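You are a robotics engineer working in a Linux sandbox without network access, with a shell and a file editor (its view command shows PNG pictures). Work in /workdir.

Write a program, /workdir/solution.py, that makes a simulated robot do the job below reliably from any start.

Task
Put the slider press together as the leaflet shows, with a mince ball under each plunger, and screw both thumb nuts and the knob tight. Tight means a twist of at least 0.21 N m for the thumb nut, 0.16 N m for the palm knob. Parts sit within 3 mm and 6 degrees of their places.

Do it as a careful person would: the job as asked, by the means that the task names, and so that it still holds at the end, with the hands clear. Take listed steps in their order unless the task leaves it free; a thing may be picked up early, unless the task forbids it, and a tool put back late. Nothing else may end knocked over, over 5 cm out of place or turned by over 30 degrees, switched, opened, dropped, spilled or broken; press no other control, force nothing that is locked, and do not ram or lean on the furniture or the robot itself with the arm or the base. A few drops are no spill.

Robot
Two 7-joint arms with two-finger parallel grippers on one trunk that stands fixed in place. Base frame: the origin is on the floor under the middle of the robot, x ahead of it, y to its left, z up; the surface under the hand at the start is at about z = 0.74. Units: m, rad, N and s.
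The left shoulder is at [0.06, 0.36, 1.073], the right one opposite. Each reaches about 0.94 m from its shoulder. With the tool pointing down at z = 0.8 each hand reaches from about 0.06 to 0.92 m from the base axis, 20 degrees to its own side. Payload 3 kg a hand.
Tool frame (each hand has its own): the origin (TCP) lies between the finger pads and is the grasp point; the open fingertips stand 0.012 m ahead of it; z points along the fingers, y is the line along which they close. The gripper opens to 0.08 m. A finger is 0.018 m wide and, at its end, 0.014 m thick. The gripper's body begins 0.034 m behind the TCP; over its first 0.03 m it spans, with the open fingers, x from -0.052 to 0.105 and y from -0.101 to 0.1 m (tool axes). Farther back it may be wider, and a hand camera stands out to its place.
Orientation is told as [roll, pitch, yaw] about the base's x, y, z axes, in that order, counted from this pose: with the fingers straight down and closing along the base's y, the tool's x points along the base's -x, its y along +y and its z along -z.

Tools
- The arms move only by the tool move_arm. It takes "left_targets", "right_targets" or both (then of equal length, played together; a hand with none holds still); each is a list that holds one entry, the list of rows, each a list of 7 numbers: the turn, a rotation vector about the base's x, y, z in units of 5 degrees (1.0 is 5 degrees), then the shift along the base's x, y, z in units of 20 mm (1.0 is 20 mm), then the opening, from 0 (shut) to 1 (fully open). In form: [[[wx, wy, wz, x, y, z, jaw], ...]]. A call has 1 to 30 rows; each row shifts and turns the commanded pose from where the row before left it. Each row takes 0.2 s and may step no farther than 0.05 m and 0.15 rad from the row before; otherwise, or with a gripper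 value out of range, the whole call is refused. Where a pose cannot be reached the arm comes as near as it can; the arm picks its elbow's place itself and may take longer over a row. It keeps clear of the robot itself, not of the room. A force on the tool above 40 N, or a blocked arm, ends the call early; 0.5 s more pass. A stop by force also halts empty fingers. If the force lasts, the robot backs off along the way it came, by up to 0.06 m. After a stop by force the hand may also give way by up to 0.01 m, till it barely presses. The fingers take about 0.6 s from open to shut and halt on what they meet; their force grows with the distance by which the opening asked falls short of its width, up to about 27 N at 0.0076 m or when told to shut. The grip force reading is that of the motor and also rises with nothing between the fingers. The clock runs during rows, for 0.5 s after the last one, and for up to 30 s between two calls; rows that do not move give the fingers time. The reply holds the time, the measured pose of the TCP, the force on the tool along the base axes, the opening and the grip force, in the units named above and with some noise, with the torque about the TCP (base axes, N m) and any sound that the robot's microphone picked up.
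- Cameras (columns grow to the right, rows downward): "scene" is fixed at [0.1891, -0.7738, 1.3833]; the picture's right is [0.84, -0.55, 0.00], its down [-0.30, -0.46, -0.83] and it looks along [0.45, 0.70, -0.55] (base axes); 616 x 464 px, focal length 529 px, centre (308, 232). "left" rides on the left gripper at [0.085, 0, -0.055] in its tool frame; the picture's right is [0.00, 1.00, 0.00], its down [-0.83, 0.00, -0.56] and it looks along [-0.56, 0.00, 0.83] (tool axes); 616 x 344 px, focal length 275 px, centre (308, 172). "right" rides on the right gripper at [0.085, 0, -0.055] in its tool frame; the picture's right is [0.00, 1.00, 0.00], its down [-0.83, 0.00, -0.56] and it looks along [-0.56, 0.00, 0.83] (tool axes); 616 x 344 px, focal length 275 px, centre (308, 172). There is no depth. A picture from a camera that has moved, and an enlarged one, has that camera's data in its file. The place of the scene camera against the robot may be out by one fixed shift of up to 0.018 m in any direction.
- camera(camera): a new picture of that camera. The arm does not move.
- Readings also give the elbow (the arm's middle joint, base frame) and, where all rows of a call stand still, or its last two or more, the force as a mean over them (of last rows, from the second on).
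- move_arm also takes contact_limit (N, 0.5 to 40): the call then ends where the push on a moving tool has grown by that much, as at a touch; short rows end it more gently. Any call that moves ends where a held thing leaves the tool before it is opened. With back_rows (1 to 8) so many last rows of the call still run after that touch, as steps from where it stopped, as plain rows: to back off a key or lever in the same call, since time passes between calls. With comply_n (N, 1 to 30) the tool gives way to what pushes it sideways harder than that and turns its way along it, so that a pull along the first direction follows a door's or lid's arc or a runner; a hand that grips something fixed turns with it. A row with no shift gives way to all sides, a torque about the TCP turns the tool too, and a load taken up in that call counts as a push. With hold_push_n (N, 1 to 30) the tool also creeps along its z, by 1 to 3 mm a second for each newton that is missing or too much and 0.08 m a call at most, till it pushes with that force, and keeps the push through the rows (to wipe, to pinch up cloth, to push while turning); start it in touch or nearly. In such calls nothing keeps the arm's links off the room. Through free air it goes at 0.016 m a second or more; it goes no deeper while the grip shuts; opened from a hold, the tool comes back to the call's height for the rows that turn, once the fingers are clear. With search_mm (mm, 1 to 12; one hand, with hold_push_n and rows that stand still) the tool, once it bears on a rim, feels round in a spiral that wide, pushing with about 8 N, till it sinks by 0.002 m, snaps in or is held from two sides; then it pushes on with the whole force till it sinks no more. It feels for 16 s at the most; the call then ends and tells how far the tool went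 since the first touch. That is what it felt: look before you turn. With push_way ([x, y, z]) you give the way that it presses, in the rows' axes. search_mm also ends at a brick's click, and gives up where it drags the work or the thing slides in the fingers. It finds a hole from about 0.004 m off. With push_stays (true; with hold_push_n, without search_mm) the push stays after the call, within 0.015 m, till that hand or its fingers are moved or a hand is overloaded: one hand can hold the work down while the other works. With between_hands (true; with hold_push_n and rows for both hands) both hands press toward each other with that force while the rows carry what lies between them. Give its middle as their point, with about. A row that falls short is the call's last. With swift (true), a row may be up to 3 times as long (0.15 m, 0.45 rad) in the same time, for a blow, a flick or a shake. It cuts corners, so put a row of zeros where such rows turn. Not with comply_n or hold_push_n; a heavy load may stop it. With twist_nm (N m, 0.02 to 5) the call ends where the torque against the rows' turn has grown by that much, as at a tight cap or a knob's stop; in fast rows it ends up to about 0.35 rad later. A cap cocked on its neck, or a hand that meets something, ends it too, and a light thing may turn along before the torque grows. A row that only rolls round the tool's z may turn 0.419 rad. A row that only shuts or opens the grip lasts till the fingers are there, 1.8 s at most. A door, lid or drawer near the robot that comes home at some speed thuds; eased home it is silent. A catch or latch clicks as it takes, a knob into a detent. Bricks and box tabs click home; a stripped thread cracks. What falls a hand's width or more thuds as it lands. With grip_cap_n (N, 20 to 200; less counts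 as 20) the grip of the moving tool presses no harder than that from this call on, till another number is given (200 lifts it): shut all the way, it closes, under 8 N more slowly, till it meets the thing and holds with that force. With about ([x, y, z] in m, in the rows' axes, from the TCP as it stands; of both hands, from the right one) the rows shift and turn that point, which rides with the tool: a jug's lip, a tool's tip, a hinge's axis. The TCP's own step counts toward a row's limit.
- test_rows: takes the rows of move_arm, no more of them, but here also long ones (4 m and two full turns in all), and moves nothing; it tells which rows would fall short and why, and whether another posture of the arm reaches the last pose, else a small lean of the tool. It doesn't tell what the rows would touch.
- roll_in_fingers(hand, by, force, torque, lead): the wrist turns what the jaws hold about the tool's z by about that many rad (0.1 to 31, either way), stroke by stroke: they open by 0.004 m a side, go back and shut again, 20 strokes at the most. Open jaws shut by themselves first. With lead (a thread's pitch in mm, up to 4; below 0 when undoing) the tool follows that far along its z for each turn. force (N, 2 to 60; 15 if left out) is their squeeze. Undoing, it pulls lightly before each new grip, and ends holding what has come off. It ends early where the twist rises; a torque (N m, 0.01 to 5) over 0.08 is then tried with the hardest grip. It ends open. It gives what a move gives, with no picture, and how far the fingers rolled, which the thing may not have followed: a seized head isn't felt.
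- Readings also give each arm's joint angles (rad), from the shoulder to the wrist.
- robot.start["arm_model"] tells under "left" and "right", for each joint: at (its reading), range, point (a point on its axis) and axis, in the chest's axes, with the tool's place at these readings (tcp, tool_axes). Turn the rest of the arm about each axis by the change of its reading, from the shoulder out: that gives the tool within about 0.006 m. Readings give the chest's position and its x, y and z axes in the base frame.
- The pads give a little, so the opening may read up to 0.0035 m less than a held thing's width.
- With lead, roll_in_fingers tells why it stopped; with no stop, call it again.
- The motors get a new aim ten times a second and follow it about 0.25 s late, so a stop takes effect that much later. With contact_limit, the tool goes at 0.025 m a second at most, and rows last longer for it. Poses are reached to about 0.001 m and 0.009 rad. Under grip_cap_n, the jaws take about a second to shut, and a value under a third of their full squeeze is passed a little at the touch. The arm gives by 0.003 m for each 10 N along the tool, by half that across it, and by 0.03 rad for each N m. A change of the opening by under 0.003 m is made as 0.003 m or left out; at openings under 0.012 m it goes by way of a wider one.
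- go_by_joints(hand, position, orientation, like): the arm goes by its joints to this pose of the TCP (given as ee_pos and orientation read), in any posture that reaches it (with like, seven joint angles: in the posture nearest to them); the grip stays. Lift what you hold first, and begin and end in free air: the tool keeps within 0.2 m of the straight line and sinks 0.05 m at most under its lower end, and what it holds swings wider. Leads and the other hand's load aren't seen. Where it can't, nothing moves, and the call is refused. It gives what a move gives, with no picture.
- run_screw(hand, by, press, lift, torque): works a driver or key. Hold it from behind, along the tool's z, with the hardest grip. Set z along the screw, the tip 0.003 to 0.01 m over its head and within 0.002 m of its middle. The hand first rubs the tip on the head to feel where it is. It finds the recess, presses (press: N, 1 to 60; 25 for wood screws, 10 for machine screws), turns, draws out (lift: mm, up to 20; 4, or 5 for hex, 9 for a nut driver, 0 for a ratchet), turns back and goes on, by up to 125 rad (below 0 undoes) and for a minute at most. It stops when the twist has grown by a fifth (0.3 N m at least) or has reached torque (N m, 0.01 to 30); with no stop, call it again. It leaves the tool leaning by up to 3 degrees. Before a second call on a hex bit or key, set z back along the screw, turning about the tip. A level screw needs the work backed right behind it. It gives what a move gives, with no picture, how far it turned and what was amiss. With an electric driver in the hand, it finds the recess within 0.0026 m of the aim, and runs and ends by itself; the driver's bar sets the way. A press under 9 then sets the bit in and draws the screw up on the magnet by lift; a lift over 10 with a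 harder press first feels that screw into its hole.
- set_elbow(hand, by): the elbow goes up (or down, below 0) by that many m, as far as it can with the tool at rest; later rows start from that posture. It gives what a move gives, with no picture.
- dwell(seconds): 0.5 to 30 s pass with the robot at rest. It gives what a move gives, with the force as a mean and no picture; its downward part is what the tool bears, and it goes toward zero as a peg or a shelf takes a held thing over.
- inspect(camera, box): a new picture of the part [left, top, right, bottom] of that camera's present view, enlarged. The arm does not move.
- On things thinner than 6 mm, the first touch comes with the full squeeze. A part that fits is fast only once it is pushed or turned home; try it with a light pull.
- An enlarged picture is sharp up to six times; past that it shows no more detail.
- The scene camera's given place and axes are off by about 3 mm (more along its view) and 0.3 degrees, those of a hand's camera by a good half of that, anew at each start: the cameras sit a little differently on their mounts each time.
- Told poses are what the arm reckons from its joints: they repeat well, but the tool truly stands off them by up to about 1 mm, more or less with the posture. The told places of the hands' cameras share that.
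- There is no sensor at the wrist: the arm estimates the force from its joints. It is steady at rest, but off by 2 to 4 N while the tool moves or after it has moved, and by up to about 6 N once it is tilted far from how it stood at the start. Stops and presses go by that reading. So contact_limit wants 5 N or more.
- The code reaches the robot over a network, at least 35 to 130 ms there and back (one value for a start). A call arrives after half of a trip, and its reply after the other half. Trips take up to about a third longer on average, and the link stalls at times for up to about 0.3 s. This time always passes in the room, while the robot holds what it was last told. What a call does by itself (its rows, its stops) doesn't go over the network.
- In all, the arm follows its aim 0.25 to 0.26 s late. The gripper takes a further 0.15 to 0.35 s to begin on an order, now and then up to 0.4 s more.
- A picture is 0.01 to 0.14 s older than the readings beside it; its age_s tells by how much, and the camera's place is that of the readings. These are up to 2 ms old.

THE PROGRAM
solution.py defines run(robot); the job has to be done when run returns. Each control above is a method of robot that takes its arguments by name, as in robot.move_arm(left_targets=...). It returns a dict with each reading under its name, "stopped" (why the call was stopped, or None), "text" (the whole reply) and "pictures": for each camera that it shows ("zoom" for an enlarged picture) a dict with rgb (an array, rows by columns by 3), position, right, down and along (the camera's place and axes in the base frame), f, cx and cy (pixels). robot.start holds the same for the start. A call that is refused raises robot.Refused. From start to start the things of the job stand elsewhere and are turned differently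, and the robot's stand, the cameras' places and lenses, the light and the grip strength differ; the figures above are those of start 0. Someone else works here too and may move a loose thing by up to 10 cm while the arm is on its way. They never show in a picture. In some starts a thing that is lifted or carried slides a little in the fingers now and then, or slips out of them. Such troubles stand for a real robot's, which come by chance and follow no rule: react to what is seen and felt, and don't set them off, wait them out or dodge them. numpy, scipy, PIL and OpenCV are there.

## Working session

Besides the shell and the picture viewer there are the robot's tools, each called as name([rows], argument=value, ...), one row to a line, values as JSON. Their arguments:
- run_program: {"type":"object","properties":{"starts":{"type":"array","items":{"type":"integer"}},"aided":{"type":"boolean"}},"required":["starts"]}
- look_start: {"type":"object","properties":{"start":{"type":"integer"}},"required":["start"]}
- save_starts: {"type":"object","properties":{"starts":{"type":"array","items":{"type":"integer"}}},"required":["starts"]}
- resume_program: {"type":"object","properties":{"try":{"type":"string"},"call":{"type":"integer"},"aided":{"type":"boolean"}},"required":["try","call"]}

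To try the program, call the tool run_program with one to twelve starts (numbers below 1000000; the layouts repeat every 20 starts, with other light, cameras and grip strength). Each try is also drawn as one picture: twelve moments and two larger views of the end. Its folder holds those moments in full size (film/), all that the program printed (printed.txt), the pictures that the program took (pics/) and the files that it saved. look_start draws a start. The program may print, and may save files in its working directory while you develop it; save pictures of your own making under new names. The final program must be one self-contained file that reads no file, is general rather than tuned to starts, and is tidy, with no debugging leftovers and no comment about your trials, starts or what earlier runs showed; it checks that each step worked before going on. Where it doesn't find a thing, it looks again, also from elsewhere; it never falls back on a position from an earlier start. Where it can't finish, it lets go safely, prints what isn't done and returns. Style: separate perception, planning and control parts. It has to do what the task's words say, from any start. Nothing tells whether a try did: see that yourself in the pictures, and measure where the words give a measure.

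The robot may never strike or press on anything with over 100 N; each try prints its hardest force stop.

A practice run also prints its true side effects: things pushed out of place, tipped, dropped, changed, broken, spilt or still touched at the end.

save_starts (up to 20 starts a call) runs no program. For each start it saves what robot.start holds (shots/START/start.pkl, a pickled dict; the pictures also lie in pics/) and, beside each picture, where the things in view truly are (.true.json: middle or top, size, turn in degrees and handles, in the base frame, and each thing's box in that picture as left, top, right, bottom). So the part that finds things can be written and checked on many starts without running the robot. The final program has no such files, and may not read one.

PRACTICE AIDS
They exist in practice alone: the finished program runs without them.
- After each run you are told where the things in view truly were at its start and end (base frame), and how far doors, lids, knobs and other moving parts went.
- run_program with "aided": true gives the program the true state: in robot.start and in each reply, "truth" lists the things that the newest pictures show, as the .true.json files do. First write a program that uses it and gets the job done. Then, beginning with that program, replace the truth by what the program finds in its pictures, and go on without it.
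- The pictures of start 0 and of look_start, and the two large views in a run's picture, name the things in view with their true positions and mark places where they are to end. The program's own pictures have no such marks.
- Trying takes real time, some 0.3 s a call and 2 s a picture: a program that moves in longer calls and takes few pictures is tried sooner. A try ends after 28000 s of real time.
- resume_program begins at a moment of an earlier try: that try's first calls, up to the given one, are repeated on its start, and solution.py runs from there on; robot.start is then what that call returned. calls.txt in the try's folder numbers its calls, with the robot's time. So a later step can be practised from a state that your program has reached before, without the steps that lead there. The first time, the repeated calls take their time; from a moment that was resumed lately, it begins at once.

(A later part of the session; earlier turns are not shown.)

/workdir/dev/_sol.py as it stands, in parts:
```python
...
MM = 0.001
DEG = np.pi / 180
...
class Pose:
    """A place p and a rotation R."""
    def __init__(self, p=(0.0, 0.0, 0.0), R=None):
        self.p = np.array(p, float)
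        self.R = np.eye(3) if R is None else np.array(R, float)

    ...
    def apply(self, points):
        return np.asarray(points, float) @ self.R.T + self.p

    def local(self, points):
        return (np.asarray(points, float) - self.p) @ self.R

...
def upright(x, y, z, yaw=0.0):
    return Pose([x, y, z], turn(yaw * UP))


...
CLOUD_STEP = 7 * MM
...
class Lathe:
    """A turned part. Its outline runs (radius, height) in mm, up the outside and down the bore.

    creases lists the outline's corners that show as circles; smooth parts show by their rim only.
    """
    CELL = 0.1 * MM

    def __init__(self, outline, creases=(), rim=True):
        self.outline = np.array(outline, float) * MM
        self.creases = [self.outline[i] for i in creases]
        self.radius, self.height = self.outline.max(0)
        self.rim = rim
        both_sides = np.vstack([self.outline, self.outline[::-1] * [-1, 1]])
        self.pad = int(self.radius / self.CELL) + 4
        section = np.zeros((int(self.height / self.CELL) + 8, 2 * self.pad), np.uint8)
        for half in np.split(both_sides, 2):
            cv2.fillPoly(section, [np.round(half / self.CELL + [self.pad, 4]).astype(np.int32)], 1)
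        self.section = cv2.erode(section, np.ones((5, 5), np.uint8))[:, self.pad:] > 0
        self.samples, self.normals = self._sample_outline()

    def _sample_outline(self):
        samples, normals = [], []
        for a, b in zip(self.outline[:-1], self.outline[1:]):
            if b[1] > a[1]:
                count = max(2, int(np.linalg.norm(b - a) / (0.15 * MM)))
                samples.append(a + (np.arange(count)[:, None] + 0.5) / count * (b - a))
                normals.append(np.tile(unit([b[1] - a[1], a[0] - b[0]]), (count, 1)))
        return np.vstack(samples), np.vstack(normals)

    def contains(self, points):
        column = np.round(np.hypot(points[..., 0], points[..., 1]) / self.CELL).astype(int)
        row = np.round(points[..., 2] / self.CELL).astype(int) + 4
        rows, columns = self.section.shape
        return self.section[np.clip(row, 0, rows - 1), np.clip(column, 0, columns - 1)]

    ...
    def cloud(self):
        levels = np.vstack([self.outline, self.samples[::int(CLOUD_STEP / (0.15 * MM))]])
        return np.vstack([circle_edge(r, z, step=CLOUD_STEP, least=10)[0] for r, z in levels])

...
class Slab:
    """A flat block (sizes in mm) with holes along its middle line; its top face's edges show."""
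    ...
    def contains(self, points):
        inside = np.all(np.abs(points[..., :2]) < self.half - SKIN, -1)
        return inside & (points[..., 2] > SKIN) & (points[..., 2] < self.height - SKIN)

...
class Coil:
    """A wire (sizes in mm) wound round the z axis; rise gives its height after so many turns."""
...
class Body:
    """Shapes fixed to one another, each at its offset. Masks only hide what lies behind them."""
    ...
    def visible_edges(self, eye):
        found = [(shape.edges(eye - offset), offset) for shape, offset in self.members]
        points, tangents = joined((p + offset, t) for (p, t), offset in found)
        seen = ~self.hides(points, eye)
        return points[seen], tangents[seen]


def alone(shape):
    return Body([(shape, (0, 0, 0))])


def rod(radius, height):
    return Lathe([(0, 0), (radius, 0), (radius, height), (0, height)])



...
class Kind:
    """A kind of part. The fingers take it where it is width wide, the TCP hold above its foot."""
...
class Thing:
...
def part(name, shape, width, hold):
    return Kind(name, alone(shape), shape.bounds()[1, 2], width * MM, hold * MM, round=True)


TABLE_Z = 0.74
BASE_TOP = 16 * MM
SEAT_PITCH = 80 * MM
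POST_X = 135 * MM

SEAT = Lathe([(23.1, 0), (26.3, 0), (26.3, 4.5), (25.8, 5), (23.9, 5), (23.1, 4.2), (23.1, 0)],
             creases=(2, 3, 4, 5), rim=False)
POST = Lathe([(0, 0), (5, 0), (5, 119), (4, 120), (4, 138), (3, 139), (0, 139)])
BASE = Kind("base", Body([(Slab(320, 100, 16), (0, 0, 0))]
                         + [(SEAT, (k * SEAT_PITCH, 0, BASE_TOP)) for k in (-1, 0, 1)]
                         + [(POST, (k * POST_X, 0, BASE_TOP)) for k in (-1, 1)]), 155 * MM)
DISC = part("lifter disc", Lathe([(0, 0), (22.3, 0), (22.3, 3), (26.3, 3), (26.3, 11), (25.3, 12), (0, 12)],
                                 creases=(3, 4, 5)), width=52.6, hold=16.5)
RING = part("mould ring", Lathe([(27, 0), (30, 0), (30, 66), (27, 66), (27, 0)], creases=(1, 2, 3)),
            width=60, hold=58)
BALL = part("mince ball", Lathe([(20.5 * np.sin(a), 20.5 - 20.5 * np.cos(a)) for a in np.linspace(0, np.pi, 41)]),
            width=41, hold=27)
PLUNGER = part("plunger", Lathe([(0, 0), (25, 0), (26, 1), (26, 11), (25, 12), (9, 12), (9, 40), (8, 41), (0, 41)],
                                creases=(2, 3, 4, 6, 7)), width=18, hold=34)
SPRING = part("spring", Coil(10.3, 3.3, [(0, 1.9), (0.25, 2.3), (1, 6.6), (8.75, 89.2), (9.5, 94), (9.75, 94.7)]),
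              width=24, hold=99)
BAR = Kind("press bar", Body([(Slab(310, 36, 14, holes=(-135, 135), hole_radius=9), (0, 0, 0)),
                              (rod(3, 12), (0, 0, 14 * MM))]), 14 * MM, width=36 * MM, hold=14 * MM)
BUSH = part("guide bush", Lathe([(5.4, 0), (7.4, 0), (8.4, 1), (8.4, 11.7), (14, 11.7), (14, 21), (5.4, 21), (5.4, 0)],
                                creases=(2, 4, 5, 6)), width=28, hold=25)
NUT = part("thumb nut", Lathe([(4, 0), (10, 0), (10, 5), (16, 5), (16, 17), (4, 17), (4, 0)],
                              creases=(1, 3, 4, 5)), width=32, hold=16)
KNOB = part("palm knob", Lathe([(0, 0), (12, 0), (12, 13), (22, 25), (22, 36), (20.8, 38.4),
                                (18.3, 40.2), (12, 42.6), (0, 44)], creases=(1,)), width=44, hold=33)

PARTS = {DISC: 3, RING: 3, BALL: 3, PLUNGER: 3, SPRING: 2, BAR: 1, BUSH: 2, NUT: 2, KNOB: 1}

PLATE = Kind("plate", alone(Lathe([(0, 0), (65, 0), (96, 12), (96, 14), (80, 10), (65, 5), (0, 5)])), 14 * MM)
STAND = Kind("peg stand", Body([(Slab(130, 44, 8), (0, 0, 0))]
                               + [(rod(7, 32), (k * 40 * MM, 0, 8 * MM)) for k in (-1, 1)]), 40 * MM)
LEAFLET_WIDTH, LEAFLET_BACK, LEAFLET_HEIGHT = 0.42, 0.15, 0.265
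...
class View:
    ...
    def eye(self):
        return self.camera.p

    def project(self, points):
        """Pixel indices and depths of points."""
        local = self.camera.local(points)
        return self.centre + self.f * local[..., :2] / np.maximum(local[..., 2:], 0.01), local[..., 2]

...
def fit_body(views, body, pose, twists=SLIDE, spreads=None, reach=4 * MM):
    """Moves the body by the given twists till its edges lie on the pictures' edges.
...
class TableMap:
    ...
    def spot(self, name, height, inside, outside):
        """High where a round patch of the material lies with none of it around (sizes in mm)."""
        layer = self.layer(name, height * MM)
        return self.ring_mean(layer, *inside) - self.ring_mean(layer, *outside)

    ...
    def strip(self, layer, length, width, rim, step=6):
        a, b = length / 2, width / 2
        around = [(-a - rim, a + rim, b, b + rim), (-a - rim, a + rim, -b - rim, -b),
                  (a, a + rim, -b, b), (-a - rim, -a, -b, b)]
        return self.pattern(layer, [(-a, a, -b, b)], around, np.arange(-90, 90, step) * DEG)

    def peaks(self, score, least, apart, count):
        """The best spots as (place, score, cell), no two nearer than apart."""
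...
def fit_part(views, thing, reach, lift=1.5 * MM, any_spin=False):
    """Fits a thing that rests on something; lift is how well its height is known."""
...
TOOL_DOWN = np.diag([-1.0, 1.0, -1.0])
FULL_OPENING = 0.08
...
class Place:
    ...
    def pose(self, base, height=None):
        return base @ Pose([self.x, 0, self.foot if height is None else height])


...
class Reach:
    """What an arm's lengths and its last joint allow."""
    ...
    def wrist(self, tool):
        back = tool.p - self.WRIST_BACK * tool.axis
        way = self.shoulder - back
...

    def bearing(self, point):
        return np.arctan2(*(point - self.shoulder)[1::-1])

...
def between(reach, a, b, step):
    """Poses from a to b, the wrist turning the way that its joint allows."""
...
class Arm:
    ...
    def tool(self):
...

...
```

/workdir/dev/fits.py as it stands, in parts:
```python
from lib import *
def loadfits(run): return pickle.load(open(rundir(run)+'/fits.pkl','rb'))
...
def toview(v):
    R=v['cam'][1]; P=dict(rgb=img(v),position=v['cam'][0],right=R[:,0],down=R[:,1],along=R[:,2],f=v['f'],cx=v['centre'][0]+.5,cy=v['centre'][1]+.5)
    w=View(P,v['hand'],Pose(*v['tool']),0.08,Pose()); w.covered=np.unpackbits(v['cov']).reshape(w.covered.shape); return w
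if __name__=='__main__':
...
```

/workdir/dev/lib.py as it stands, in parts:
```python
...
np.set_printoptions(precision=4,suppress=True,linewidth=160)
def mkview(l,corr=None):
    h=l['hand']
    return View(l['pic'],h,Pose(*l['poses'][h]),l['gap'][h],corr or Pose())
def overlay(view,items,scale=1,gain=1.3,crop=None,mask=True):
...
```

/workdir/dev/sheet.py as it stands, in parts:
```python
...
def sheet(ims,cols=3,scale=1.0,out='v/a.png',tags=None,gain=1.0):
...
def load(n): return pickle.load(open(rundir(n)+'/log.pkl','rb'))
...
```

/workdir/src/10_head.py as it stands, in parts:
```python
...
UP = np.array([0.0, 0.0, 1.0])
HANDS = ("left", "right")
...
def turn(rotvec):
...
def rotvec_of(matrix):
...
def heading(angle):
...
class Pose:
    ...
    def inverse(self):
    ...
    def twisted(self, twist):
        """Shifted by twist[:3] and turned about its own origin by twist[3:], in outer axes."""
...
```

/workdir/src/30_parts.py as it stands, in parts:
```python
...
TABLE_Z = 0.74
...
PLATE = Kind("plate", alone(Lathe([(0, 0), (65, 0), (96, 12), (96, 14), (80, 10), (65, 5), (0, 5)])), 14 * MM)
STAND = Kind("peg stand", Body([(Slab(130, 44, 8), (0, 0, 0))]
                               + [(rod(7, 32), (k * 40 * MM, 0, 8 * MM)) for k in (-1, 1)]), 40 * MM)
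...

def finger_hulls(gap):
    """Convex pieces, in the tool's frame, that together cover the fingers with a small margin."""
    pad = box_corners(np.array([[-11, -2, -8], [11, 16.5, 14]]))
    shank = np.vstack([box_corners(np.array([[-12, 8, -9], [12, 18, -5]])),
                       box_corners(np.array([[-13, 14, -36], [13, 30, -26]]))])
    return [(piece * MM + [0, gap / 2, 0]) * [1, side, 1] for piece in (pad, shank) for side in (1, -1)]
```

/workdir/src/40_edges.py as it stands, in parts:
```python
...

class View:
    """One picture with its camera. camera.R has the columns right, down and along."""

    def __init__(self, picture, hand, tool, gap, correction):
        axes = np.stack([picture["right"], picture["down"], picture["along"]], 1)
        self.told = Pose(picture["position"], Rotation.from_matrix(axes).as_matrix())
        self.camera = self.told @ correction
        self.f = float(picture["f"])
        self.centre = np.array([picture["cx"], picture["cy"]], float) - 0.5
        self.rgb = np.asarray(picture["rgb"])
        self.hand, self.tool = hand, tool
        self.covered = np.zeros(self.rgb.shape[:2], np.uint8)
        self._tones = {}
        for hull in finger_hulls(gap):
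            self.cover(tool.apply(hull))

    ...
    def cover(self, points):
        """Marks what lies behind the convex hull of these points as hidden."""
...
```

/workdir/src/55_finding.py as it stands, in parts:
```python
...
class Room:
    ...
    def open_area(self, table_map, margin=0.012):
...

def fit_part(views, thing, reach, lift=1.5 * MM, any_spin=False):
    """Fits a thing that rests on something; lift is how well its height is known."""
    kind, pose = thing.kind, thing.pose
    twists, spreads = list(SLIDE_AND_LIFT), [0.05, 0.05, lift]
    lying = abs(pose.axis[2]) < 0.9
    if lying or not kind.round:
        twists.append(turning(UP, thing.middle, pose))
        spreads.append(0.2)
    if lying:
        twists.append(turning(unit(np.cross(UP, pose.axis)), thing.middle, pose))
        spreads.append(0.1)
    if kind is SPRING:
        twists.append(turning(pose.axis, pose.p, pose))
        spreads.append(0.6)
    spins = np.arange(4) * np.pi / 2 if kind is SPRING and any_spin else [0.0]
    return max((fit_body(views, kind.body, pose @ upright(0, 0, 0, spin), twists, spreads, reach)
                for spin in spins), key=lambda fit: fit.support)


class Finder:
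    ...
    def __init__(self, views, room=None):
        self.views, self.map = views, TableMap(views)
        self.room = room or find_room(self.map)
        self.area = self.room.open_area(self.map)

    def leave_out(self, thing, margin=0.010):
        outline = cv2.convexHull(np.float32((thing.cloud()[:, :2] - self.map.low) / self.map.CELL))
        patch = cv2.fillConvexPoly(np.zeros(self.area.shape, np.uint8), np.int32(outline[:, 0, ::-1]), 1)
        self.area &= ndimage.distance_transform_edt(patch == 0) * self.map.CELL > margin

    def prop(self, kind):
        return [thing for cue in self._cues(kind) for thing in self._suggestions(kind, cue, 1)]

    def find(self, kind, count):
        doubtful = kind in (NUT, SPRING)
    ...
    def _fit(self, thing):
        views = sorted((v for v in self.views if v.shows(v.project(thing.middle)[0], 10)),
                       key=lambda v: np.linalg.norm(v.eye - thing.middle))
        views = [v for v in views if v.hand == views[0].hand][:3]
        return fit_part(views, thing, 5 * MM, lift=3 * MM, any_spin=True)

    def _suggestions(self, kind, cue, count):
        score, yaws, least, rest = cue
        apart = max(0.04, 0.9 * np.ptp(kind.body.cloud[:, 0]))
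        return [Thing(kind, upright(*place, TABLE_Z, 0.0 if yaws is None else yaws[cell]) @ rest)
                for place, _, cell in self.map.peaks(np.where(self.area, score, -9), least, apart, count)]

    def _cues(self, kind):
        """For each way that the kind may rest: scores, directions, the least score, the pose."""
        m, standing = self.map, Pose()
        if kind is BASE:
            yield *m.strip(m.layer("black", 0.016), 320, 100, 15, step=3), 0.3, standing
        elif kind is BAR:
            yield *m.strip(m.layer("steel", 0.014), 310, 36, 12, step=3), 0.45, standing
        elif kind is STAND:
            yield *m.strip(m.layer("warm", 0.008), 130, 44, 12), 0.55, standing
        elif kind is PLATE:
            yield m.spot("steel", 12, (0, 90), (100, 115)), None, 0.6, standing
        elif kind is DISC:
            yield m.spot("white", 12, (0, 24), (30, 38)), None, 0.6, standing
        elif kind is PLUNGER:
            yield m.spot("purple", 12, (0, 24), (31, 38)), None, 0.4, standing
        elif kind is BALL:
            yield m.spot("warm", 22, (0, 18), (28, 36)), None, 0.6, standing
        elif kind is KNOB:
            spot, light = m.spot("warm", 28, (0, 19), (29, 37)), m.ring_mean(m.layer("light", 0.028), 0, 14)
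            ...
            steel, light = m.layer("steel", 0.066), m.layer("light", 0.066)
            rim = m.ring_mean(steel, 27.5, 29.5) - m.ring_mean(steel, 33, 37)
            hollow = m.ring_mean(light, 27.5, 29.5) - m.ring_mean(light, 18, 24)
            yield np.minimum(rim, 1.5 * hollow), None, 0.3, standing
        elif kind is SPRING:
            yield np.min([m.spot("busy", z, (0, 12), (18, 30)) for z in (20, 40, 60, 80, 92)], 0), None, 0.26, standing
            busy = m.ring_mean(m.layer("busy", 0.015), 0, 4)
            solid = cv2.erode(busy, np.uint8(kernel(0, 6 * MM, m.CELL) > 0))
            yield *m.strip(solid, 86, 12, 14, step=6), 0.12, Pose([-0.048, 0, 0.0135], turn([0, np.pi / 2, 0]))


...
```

View /workdir/v/a.png

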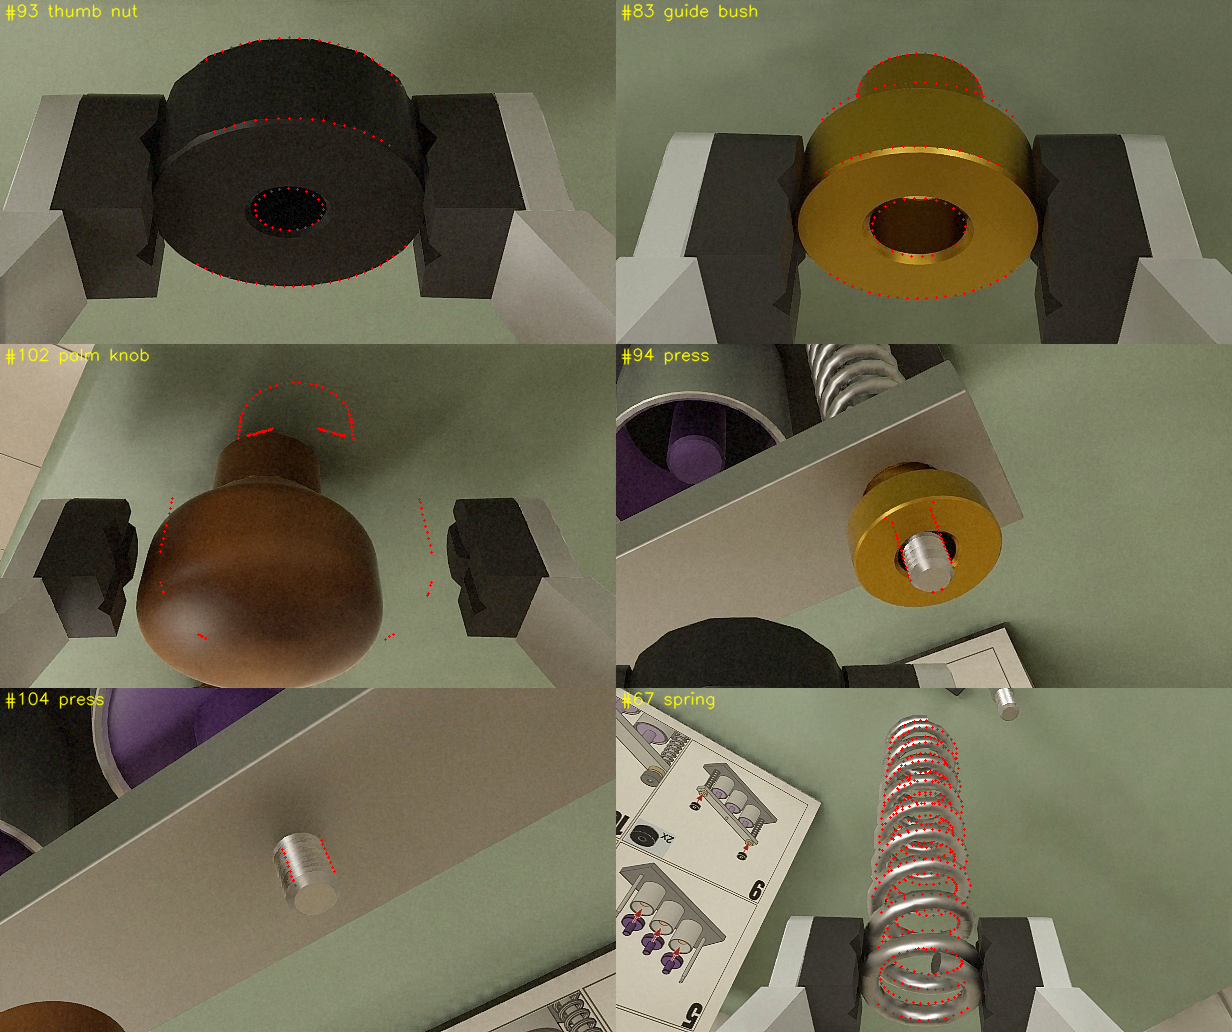

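```bash
cd /workdir; python3 - <<'E'
p='src/20_shapes.py'; s=open(p).read()
i=s.index('    def _sample_outline'); j=s.index('    def contains(self, points):\n        column')
s=s[:i]+'''    def _sample_outline(self, smooth):
        """Points of the outline with their normals' angles: along its sides and round its corners."""
        sides = np.diff(self.outline, axis=0)
        angles = np.arctan2(-sides[:, 0], sides[:, 1])
        samples = []
        for i, (start, side) in enumerate(zip(self.outline, sides)):
            count = max(2, int(np.linalg.norm(side) / (0.15 * MM)))
            samples += [(*(start + side * (k + 0.5) / count), angles[i]) for k in range(count)]
            if i and i in smooth:
                samples += [(*start, angle) for angle in np.arange(angles[i - 1], angles[i], 0.25 * DEG)]
        samples = np.array([s for s in samples if np.cos(s[2]) > 0.01])
        return samples[:, :2], np.stack([np.cos(samples[:, 2]), np.sin(samples[:, 2])], 1)

'''+s[j:]
s=s.replace("def __init__(self, outline, creases=(), rim=True):","def __init__(self, outline, creases=(), smooth=(), rim=True):").replace("self._sample_outline()","self._sample_outline(smooth)")
s=s.replace("creases lists the outline's corners that show as circles; smooth parts show by their rim only.","creases lists the outline's corners that show as circles, smooth those that are rounded off.")
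s=s.replace('''        levels = np.vstack([self.outline, self.samples[::int(CLOUD_STEP / (0.15 * MM))]])
''','''        lengths = np.concatenate([[0], np.cumsum(np.linalg.norm(np.diff(self.outline, axis=0), axis=1))])
        corners = np.unique(np.round(lengths / (3 * MM)), return_index=True)[1]
        stations = np.concatenate([lengths[corners], np.arange(CLOUD_STEP / 2, lengths[-1], CLOUD_STEP)])
        levels = np.stack([np.interp(stations, lengths, column) for column in self.outline.T], 1)
''')
s=s.replace('''    return Lathe([(0, 0), (radius, 0), (radius, height), (0, height)])''','''    return Lathe([(0, 0), (radius, 0), (radius, height - 0.8), (radius - 0.8, height), (0, height)], creases=(2, 3))''')
open(p,'w').write(s)
p='src/30_parts.py'; s=open(p).read()
i=s.index('TABLE_Z = '); j=s.index('PARTS = ')
s=s[:i]+'''TABLE_Z = 0.74
BASE_TOP = 18 * MM
SEAT_PITCH = 80 * MM
POST_X = 135 * MM

SEAT = Lathe([(23.1, 0), (26.3, 0), (26.3, 2.5), (25.8, 3), (23.9, 3), (23.1, 2.2), (23.1, 0)],
             creases=(2, 3, 4, 5), rim=False)
POST = Lathe([(0, 0), (5, 0), (5, 119), (4, 120), (4, 136.2), (3.2, 137), (0, 137)], creases=(4, 5))
STUD = rod(4, 12)
BASE = Kind("base", Body([(Slab(320, 100, 16), (0, 0, 0))]
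                         + [(SEAT, (k * SEAT_PITCH, 0, BASE_TOP)) for k in (-1, 0, 1)]
                         + [(POST, (k * POST_X, 0, BASE_TOP)) for k in (-1, 1)]), 155 * MM)
DISC = part("lifter disc", width=52.6, hold=16.5, shape=Lathe(
    [(0, 0), (22.3, 0), (22.3, 3), (26.3, 3), (26.3, 11), (25.3, 12), (0, 12)], creases=(3, 4, 5)))
RING = part("mould ring", width=60, hold=58, shape=Lathe(
    [(27, 0), (30, 0), (30, 66), (27, 66), (27, 0)], creases=(1, 2, 3)))
BALL = part("mince ball", width=41, hold=27, shape=Lathe(
    [(20.5 * np.sin(a), 20.5 - 20.5 * np.cos(a)) for a in np.linspace(0, np.pi, 25)], smooth=range(25)))
PLUNGER = part("plunger", width=18, hold=34, shape=Lathe(
    [(0, 0), (25, 0), (26, 1), (26, 11), (25, 12), (9, 12), (9, 40), (8, 41), (0, 41)], creases=(2, 3, 4, 6, 7)))
SPRING = part("spring", width=24, hold=99, shape=Coil(
    10.3, 3.3, [(0, 1.9), (0.25, 2.3), (1, 6.6), (8.75, 89.2), (9.5, 94), (9.75, 94.7)]))
BAR = Kind("press bar", Body([(Slab(310, 36, 14, holes=(-135, 135), hole_radius=9), (0, 0, 0)),
                              (STUD, (0, 0, 14 * MM))]), 14 * MM, width=36 * MM, hold=14.5 * MM)
BUSH = part("guide bush", width=28, hold=25, shape=Lathe(
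    [(5.4, 0), (7.4, 0), (8.4, 1), (8.4, 12), (13.3, 12), (14, 12.7), (14, 20.3), (13.3, 21), (6.2, 21),
     (5.4, 20.2), (5.4, 0)], creases=(2, 5, 6, 7, 8, 9)))
NUT = part("thumb nut", width=31.6, hold=16, shape=Lathe(
    [(4.2, 0), (10, 0), (10, 5), (15, 5), (15.8, 5.8), (15.8, 16.2), (15, 17), (5, 17), (4.2, 16.2), (4.2, 0)],
    creases=(1, 4, 5, 6, 7, 8)))
KNOB = part("palm knob", width=44, hold=33, shape=Lathe(
    [(0, 0), (12, 0), (12, 13), (22, 25), (22, 36), (20.8, 38.4), (18.3, 40.2), (12, 42.6), (0, 44)],
    creases=(1,), smooth=range(3, 8)))

'''+s[j:]
open(p,'w').write(s)
E
cat > dev/t.py <<'E'
from fits import *
import _sol
D=loadfits(6); np.set_printoptions(precision=2)
NOM=Pose([.085,0,-.055])
def V(i): return [toview(D['views'][k]) for k in D['fits'][i]['views']]
def P(i,k='end'): return Pose(*D['fits'][i][k])
for k,i,j in [(NUT,92,93),(NUT,97,98),(BUSH,82,83),(BUSH,87,88),(KNOB,102,103),(BALL,31,32),(DISC,1,2),(PLUNGER,56,57),(RING,16,17)]:
    v=V(i); p=P(i)
    if k is KNOB: p=upright(0.357,-0.224,.74)
    f=fit_part(v,Thing(k,p),8*MM); g=[fit_part([w],Thing(k,f.pose),2*MM,lift=.02) for w in v]
    print(k.name,'%.2f'%f.support,f.count,f.pose.p*1e3,[((q.pose.p-f.pose.p)@v[0].tool.R*1e3) for q in g])
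for i in (64,72):
    v=V(i); p=P(i); o=''
    for a in np.arange(0,360,24):
        f=fit_part(v,Thing(SPRING,upright(p.p[0],p.p[1],p.p[2],a*DEG)),4*MM,lift=4*MM); d=(f.pose.p-p.p)@v[0].tool.R*1e3
        o+=f'[{f.pose.yaw/DEG:.0f} {f.support:.2f} {d[0]:.1f} {f.pose.p[2]*1e3-740:.1f}]'
    print(o)
E
python3 dev/t.py
```

```text
thumb nut 0.78 532 [377.55  27.08 741.16] [array([ 0.49, -0.04, -0.86]), array([ 1.26,  0.05, -0.61])]
thumb nut 0.74 533 [369.95  93.58 740.77] [array([ 0.58,  0.08, -1.17]), array([ 0.79,  0.02, -0.37])]
guide bush 0.83 543 [430.02 214.26 740.1 ] [array([-0.14,  0.11,  0.14]), array([-0.36, -0.06,  0.15])]
guide bush 0.87 546 [ 469.48 -262.53  740.24] [array([ 0.15, -0.03, -0.17]), array([-0.3 ,  0.02,  0.17])]
palm knob 0.77 315 [ 357.36 -227.1   738.8 ] [array([-0.78, -0.21,  4.28]), array([ 0.03,  0.  , -0.11])]
mince ball 0.60 344 [ 570.23 -455.91  741.1 ] [array([-0.35, -0.02,  0.82]), array([ 0.5 ,  0.15, -0.97])]
lifter disc 0.76 656 [ 369.72 -113.7   739.49] [array([-0.12, -0.08,  0.25]), array([-0.72,  0.13,  0.24])]
plunger 0.69 798 [637.67 253.   740.29] [array([ 0.16, -0.02, -0.25]), array([-0.19,  0.01,  0.15])]
mould ring 0.66 855 [700.42 -91.5  738.99] [array([-0.24,  0.06,  1.19]), array([-0.28, -0.13, -0.41])]
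[-19 0.60 1.9 0.9][24 0.59 0.8 1.1][65 0.56 1.1 1.5][75 0.59 0.2 1.8][91 0.56 0.7 1.1][127 0.58 -1.1 1.1][128 0.55 -0.0 0.8][155 0.55 -0.3 0.7][-161 0.50 1.7 1.2][-134 0.54 -2.4 1.3][-125 0.52 -0.4 2.1][-83 0.58 3.6 1.4][-45 0.57 2.6 1.1][-30 0.61 2.0 0.9][-17 0.60 1.8 0.9]
[16 0.57 -0.3 0.5][56 0.54 -0.5 1.0][55 0.55 -0.5 0.8][73 0.55 -0.5 1.5][101 0.56 -1.0 1.3][107 0.52 -2.2 -0.6][116 0.53 -2.2 -0.4][153 0.50 -2.8 -0.7][-169 0.47 -1.5 -1.4][-155 0.47 -1.5 -1.2][-125 0.47 -2.0 -1.1][-95 0.45 3.4 0.1][-33 0.58 0.1 -0.1][-17 0.57 -0.1 -0.0][-5 0.58 -0.2 0.2]
```

```bash
cd /workdir; cat > dev/t.py <<'E'
from fits import *
import _sol,time
from scipy.optimize import minimize
D=loadfits(6); np.set_printoptions(precision=2)
def V(i): return [toview(D['views'][k]) for k in D['fits'][i]['views']]
def P(i,k='end'): return Pose(*D['fits'][i][k])
L=load(4); sv=mkview(L[16]); sv.covered[:]=0; tool=Pose(*L[16]['poses']['right'])
sets=[([sv],upright(tool.p[0],tool.p[1],tool.p[2]-0.085,-50*DEG),[0,2,1,3,4,5]),(V(64),upright(*(P(64).p+V(64)[0].tool.R[:,0]*.002),-20*DEG),[0,1,2,5]),(V(72),upright(*P(72).p,-10*DEG),[0,1,2,5])]
def mk(q):
    r,w,N,pitch,e=q; H=96.6; mid=lambda t:H/2+(t-N/2)*pitch
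    return alone(Coil(r,w,[(0,w/2+.2),(.25,w/2+.6),(e,mid(e)),(N-e,mid(N-e)),(N-.25,H-w/2-.6),(N,H-w/2-.2)]))
def sc(q):
    b=mk(q); return [fit_body(v,b,p,np.eye(6)[t],np.array([.05,.05,.003,.05,.05,.5])[t],reach=.002) for v,p,t in sets]
q=np.array([10.3,3.3,9.75,10.65,1.0]); best=sum(f.support for f in sc(q))
for it in range(2):
  for i,d in enumerate([.15,.15,.12,.06,.15]):
    for sg in(1,-1):
        while True:
            n=q.copy(); n[i]+=sg*d; F=sc(n); s=sum(f.support for f in F)
            if s<=best: break
            q,best=n,s; sets=[(v,f.pose,t) for (v,p,t),f in zip(sets,F)]
F=sc(q); print(q,[round(f.support,2) for f in F]); b=mk(q); ims=[]
for (v,_,_),f in list(zip(sets,F))[1:]:
    w=v[-1]; im=cv2.resize((255*(w.rgb/255.)**(1/1.3)).astype(np.uint8),None,fx=2,fy=2,interpolation=cv2.INTER_CUBIC)
    for u,x in (w.project(f.pose.apply(b.visible_edges(f.pose.local(w.eye))[0]))[0]+.5)*2: cv2.circle(im,(int(u),int(x)),1,(255,0,0),-1)
    ims.append(im[:,400:830])
sheet(ims,2)
E
time python3 dev/t.py
```

```text
[ 9.7   3.9   9.99 10.65  1.  ] [0.85, 0.71, 0.73]
real	0m3.920s
user	0m6.723s
sys	0m0.312s
```

View /workdir/v/a.png

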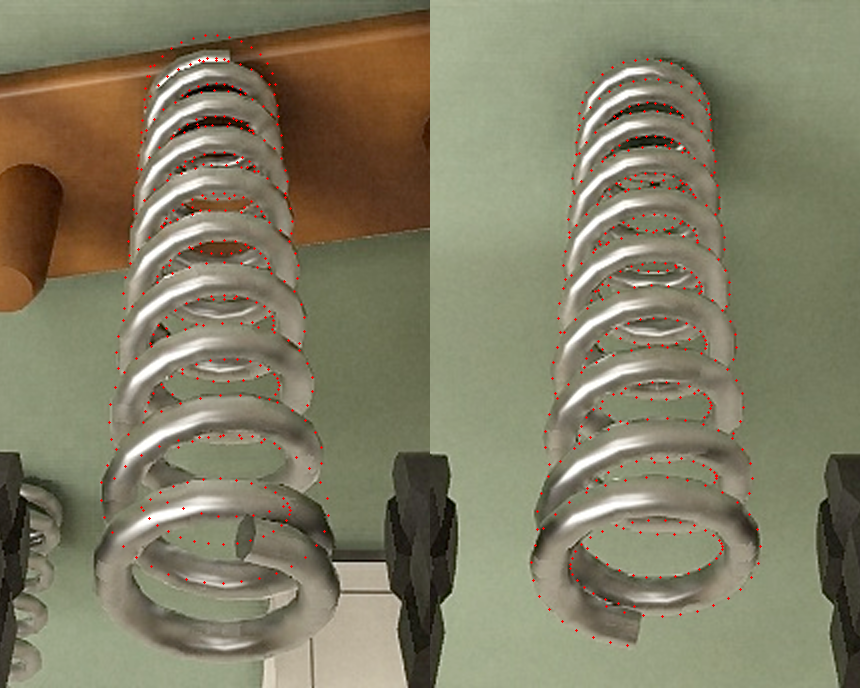

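```bash
cd /workdir
python3 - <<'E'
p='src/30_parts.py'; s=open(p).read()
s=s.replace("10.3, 3.3, [(0, 1.9), (0.25, 2.3), (1, 6.6), (8.75, 89.2), (9.5, 94), (9.75, 94.7)]","9.7, 3.9, [(0, 2.8), (0.25, 3.2), (1, 6.4), (9, 91.6), (9.75, 94.8), (10, 95.2)]")
s=s.replace("width=31.6, hold=16","width=31.3, hold=16").replace("(15, 5), (15.8, 5.8), (15.8, 16.2), (15, 17)","(14.9, 5), (15.7, 5.8), (15.7, 16.2), (14.9, 17)")
s=s.replace('''def finger_hulls''','''CAMERA_PLACE = np.array([0.085, 0.0, -0.055])


def rest_height(point, props):
    """The height of what a thing at this point stands on."""
    for prop in props:
        x, y, _ = prop.pose.local(point)
        if prop.kind is STAND and abs(x) < 0.068 and abs(y) < 0.025:
            return TABLE_Z + 8 * MM
        if prop.kind is PLATE and np.hypot(x, y) < 0.095:
            return TABLE_Z + np.interp(np.hypot(x, y), [0.065, 0.095], [5 * MM, 14 * MM])
    return TABLE_Z


def finger_hulls''').replace("0.265\n\n\nCAMERA_PLACE","0.265\nCAMERA_PLACE")
open(p,'w').write(s)

p='src/40_edges.py'; s=open(p).read()
s=s.replace("def __init__(self, picture, hand, tool, gap, correction):","def __init__(self, picture, hand, mount, gap, correction):")
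s=s.replace('''        axes = np.stack([picture["right"], picture["down"], picture["along"]], 1)
        self.told = Pose(picture["position"], Rotation.from_matrix(axes).as_matrix())
''','''        self.told = camera_pose(picture)
''')
s=s.replace("self.hand, self.tool = hand, tool","self.hand, self.tool = hand, self.told @ mount.inverse()").replace("self.cover(tool.apply(hull))","self.cover(self.tool.apply(hull))")
s=s.replace('''class View:
    """One picture with its camera. camera.R has the columns right, down and along."""
''','''def camera_pose(picture):
    """The camera's pose; its R has the columns right, down and along."""
    axes = np.stack([picture["right"], picture["down"], picture["along"]], 1)
    return Pose(picture["position"], Rotation.from_matrix(axes).as_matrix())


class View:
    """One picture from a hand's camera, with the poses of the camera and of the tool."""
''')
open(p,'w').write(s)

p='src/55_finding.py'; s=open(p).read()
s=s.replace("def fit_part(views, thing, reach, lift=1.5 * MM, any_spin=False):","def fit_part(views, thing, reach, lift=1.2 * MM, spins=1):")
s=s.replace('''    """Fits a thing that rests on something; lift is how well its height is known."""''','''    """Fits a thing that rests on something; lift is how well its height is known.

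    A spring's wire only fits at the right spin about its axis, so that many spins are tried.
    """''')
s=s.replace('''    spins = np.arange(4) * np.pi / 2 if kind is SPRING and any_spin else [0.0]
    return max((fit_body(views, kind.body, pose @ upright(0, 0, 0, spin), twists, spreads, reach)
                for spin in spins), key=lambda fit: fit.support)''','''    starts = [pose @ upright(0, 0, 0, 2 * np.pi * k / spins) for k in range(spins if kind is SPRING else 1)]
    return max((fit_body(views, kind.body, start, twists, spreads, reach) for start in starts),
               key=lambda fit: fit.support)''')
s=s.replace("fit_part(views, thing, 5 * MM, lift=3 * MM, any_spin=True)","fit_part(views, thing, 7 * MM, spins=5)")
s=s.replace('''        self.area = self.room.open_area(self.map)
''','''        self.area = self.room.open_area(self.map)
        self.props = []
        self.props = [prop for kind in (PLATE, STAND) for cue in self._cues(kind)
                      for prop in self._suggestions(kind, cue, 1)]
''')
s=s.replace('''    def prop(self, kind):
        return [thing for cue in self._cues(kind) for thing in self._suggestions(kind, cue, 1)]

''','')
s=s.replace('''        return [Thing(kind, upright(*place, TABLE_Z, 0.0 if yaws is None else yaws[cell]) @ rest)
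                for place, _, cell in self.map.peaks(np.where(self.area, score, -9), least, apart, count)]''','''        peaks = self.map.peaks(np.where(self.area, score, -9), least, apart, count)
        return [Thing(kind, upright(*place, rest_height([*place, 0], self.props), yaws[cell]) @ rest)
                for place, _, cell in peaks]''')
s=s.replace("m, standing = self.map, Pose()","m, standing, any_yaw = self.map, Pose(), np.zeros(self.area.shape)").replace(", None, 0.",", any_yaw, 0.")
s=s.replace('''            yield np.min([m.spot("busy", z, (0, 12), (18, 30)) for z in (20, 40, 60, 80, 92)], 0), any_yaw, 0.26, standing''','''            column = np.min([m.spot("busy", z, (0, 12), (18, 30)) for z in (20, 40, 60, 80, 92)], 0)
            yield column, any_yaw, 0.26, standing''')
s=s.replace('''            yield *m.strip(solid, 86, 12, 14, step=6), 0.12, Pose([-0.048, 0, 0.0135], turn([0, np.pi / 2, 0]))''','''            yield *m.strip(solid, 86, 12, 14), 0.12, Pose([-0.049, 0, 0.012], turn([0, np.pi / 2, 0]))''')
open(p,'w').write(s)

p='dev/lib.py'; s=open(p).read()
s=s.replace("    return View(l['pic'],h,Pose(*l['poses'][h]),l['gap'][h],corr or Pose())","    return View(l['pic'],h,MOUNT,l['gap'][h],corr or Pose())")
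s=s.replace("def mkview","MOUNT=Pose(CAMERA_PLACE,np.array([[0,1,0],[-0.8271,0,-0.5621],[-0.5621,0,0.8271]]).T)\ndef mkview")
open(p,'w').write(s)
p='dev/fits.py'; s=open(p).read()
s=s.replace("w=View(P,v['hand'],Pose(*v['tool']),0.08,Pose());","w=View(P,v['hand'],MOUNT,0.08,Pose()); w.tool=Pose(*v['tool']);")
open(p,'w').write(s)
E
cat > src/70_control.py <<'E'


# ======================================================================================
# Control: one arm, its fingers and its camera
# ======================================================================================

class Mishap(Exception):
    """A step went otherwise than planned; the job takes stock and goes on."""


class Link:
    """The robot, with its newest readings."""
    MOST_ROWS = 30

    def __init__(self, robot):
        self.robot, self.readings = robot, robot.start

    def call(self, name, **arguments):
        try:
            reply = getattr(self.robot, name)(**arguments)
        except self.robot.Refused as refusal:
            raise Mishap(f"{name} was refused: {refusal}") from refusal
        if any(f"{hand}_ee_pos" in reply for hand in HANDS):
            self.readings = {**self.readings, **reply}
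        return reply

    def play(self, rows_by_hand, **options):
        """Runs equally long lists of rows; returns why they were stopped, or None."""
        for first in range(0, max(map(len, rows_by_hand.values())), self.MOST_ROWS):
            targets = {f"{hand}_targets": [rows[first:first + self.MOST_ROWS]] for hand, rows in rows_by_hand.items()}
            stopped = self.call("move_arm", **targets, **options).get("stopped")
            if stopped:
                return stopped
        return None


class Arm:
    """Poses of the tool are those that its camera tells, since parts are measured by that camera.

    The joints' reckoning differs from that by an offset that changes slowly with the posture.
    """

    def __init__(self, link, hand):
        self.link, self.hand, self.reach = link, hand, Reach(hand)
        self.jaw, self.load = 1.0, None
        self.offset, self.correction = Pose(), Pose()
        self.aim = self.reckoned
        picture = link.robot.start["pictures"][hand]
        self.mount = self.reckoned.inverse() @ camera_pose(picture)
        if np.linalg.norm(self.mount.p - CAMERA_PLACE) < 5 * MM:
            self.mount.p = CAMERA_PLACE
        self.focal, self.size = picture["f"], np.array(picture["rgb"].shape[1::-1])

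    def reading(self, name):
        return self.link.readings[f"{self.hand}_{name}"]

    @property
    def reckoned(self):
        axes = Rotation.from_euler("xyz", self.reading("orientation")).as_matrix()
        return Pose(self.reading("ee_pos"), axes @ TOOL_DOWN)

    @property
    def tool(self):
        return self.reckoned @ self.offset

    @property
    def gap(self):
        return self.reading("finger_gap")

    def rows_through(self, corners, step):
        """move_arm's rows from the commanded pose through the tool's poses, and where they end."""
        poses = [self.aim]
        for corner in corners:
            corner = corner @ self.offset.inverse()
            if len(poses) == 1 or distance(poses[-1], corner) > 0.1 * MM:
                poses += between(self.reach, poses[-1], corner, step)
        rows = [[*(rotvec_of(b.R @ a.R.T) / (5 * DEG)).tolist(), *((b.p - a.p) / 0.02).tolist(), self.jaw]
                for a, b in zip(poses, poses[1:])]
        return rows, poses[-1]

    def arrived(self, end, stopped):
        """Notes the commanded pose after a call; tells whether the arm got there."""
        there = not stopped and distance(self.reckoned, end) < 6 * MM
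        self.aim = end if there else self.reckoned
        return there

    def run(self, corners, step, **options):
        rows, end = self.rows_through(corners, step)
        return self.arrived(end, self.link.play({self.hand: rows}, **options))

    def move(self, *corners, step=0.036):
        if not self.run(corners, step):
            raise Mishap(f"the {self.hand} arm did not get where it was sent")

    def feel(self, pose, limit=6.0):
        """Moves slowly towards the pose; returns how far above it the tool stopped."""
        self.run([pose], 0.005, contact_limit=limit)
        return self.tool.p[2] - pose.p[2]

    def settle(self, pose, within=0.5 * MM, arm_length=0.05, tries=4):
        """Comes to the pose more exactly than the joints' friction lets one move do."""
        self.move(pose, step=0.015)
        for _ in range(tries):
            if distance(self.tool, pose, arm_length) < within:
                break
            miss = np.concatenate([pose.p - self.tool.p, rotvec_of(pose.R @ self.tool.R.T)])
            self.move((self.aim @ self.offset).twisted(0.8 * miss), step=0.015)

    def can_follow(self, corners):
        rows, _ = self.rows_through(corners, 0.15)
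        return "every row is in reach" in self.link.call("test_rows", **{f"{self.hand}_targets": [rows]})["text"]

    def want_opening(self, opening):
        """The fingers go to this opening during the next move."""
        self.jaw = min(opening / FULL_OPENING, 1.0)

    def set_fingers(self, opening):
        self.want_opening(opening)
        self.arrived(self.aim, self.link.play({self.hand: [[0.0] * 6 + [self.jaw]]}))

    def roll(self, by, torque, lead):
        """Screws in what lies between the fingers; returns why it stopped, or None."""
        reply = self.link.call("roll_in_fingers", hand=self.hand, by=by, force=15, torque=torque, lead=lead)
        self.aim = self.reckoned
        self.want_opening(self.gap)
        return reply.get("stopped")

    def keep_elbow_up(self):
        """An elbow that has swung outwards could meet the wall."""
        outwards = self.reach.side * np.cross(UP, heading(self.reach.bearing(self.reach.wrist(self.tool))))
        if (np.array(self.reading("elbow")) - self.reach.shoulder) @ outwards > 0.035:
            self.link.call("set_elbow", hand=self.hand, by=0.2)
            self.aim = self.reckoned

    def _view(self, picture):
        view = View(picture, self.hand, self.mount, self.gap, self.correction)
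        self.offset = self.reckoned.inverse() @ view.tool
        return view

    def glance(self):
        return self._view(self.link.call("camera", camera=self.hand)["pictures"][self.hand])

    def close_up(self, points, margin=0.006):
        """An enlarged picture that takes in the points."""
        local = (self.tool @ self.mount).local(points)
        depths = np.maximum(local[:, 2:], 0.02)
        pixels = np.clip(self.size / 2 + self.focal * local[:, :2] / depths, 0, self.size)
        extent = np.ptp(pixels, axis=0) + 2 * self.focal * margin / depths.mean()
        box = self.size * np.clip(np.max(extent / self.size), 1 / 6, 1)
        corner = np.clip((pixels.min(0) + pixels.max(0) - box) / 2, 0, self.size - box)
        if box[0] > 0.9 * self.size[0]:
            return self.glance()
        reply = self.link.call("inspect", camera=self.hand, box=[int(v) for v in (*corner, *(corner + box))])
        return self._view(reply["pictures"]["zoom"])

    def aimed_at(self, point, length, axes):
        """The tool's pose with these axes at which the camera looks at the point from that far."""
        return Pose(point - axes @ (self.mount.p + length * self.mount.axis), axes)


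def move_both(arms, poses):
    """Moves both arms at once, each straight to its pose."""
    ways = [arm.rows_through([pose], 0.04) for arm, pose in zip(arms, poses)]
    count = max(len(rows) for rows, _ in ways)
    stopped = arms[0].link.play({arm.hand: rows + [[0.0] * 6 + [arm.jaw]] * (count - len(rows))
                                 for arm, (rows, _) in zip(arms, ways)})
    for arm, (_, end) in zip(arms, ways):
        arm.arrived(end, stopped)
        arm.keep_elbow_up()
    if stopped:
        raise Mishap(f"the arms were stopped: {stopped}")
E
cat >> src/10_head.py <<'E'


def distance(a, b, arm_length=0.1):
    """How far apart two poses are; their turn counts as the way of a point that far out."""
    return np.linalg.norm(a.p - b.p) + arm_length * np.linalg.norm(rotvec_of(a.R @ b.R.T))
E
python3 dev/sv2.py "[0,1,4,7]"
```

```text
0 21 err 0.0029 {base:[.9],bar:[.9],disc:[.89,.83,.87],plunger:[.82,.82,.82],ring:[.8,.79,.79],bush:[.91,.89],knob:[.93],ball:[.79,.73,.82],nut:[.91,.9,.38,.33],spring:[.79,.78]} [] 18
1 21 err 0.0025 {base:[.89],bar:[.8],disc:[.75,.86,.82],plunger:[.77,.71,.83],ring:[.72,.63,.55],bush:[.72,.75],knob:[.72],ball:[.76,.67,.78],nut:[.76,.74,.27],spring:[.73,.69,.45,.48]} [(array([ 0.6927, -0.3622,  0.7536]), array([ 0.9993,  0.037 , -0.0084]))] 19
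4 21 err 0.0018 {base:[.88],bar:[.92],disc:[.83,.7,.71],plunger:[.66,.73,.73],ring:[.6,.49,.76],bush:[.74,.86],knob:[.9],ball:[.83,.81,.81],nut:[.88,.93],spring:[.77,.73]} [] 17
7 21 err 0.0015 {base:[.71],bar:[.84],disc:[.83,.84,.84],plunger:[.77,.76,.81],ring:[.78,.74,.65],bush:[.83,.83],knob:[.76],ball:[.82,.67,.76],nut:[.87,.84,.33,.21],spring:[.7,.56,.26,.12]} [(array([ 0.5836, -0.3537,  0.7596]), array([ 0.9983, -0.0515, -0.0261]))] 19
```

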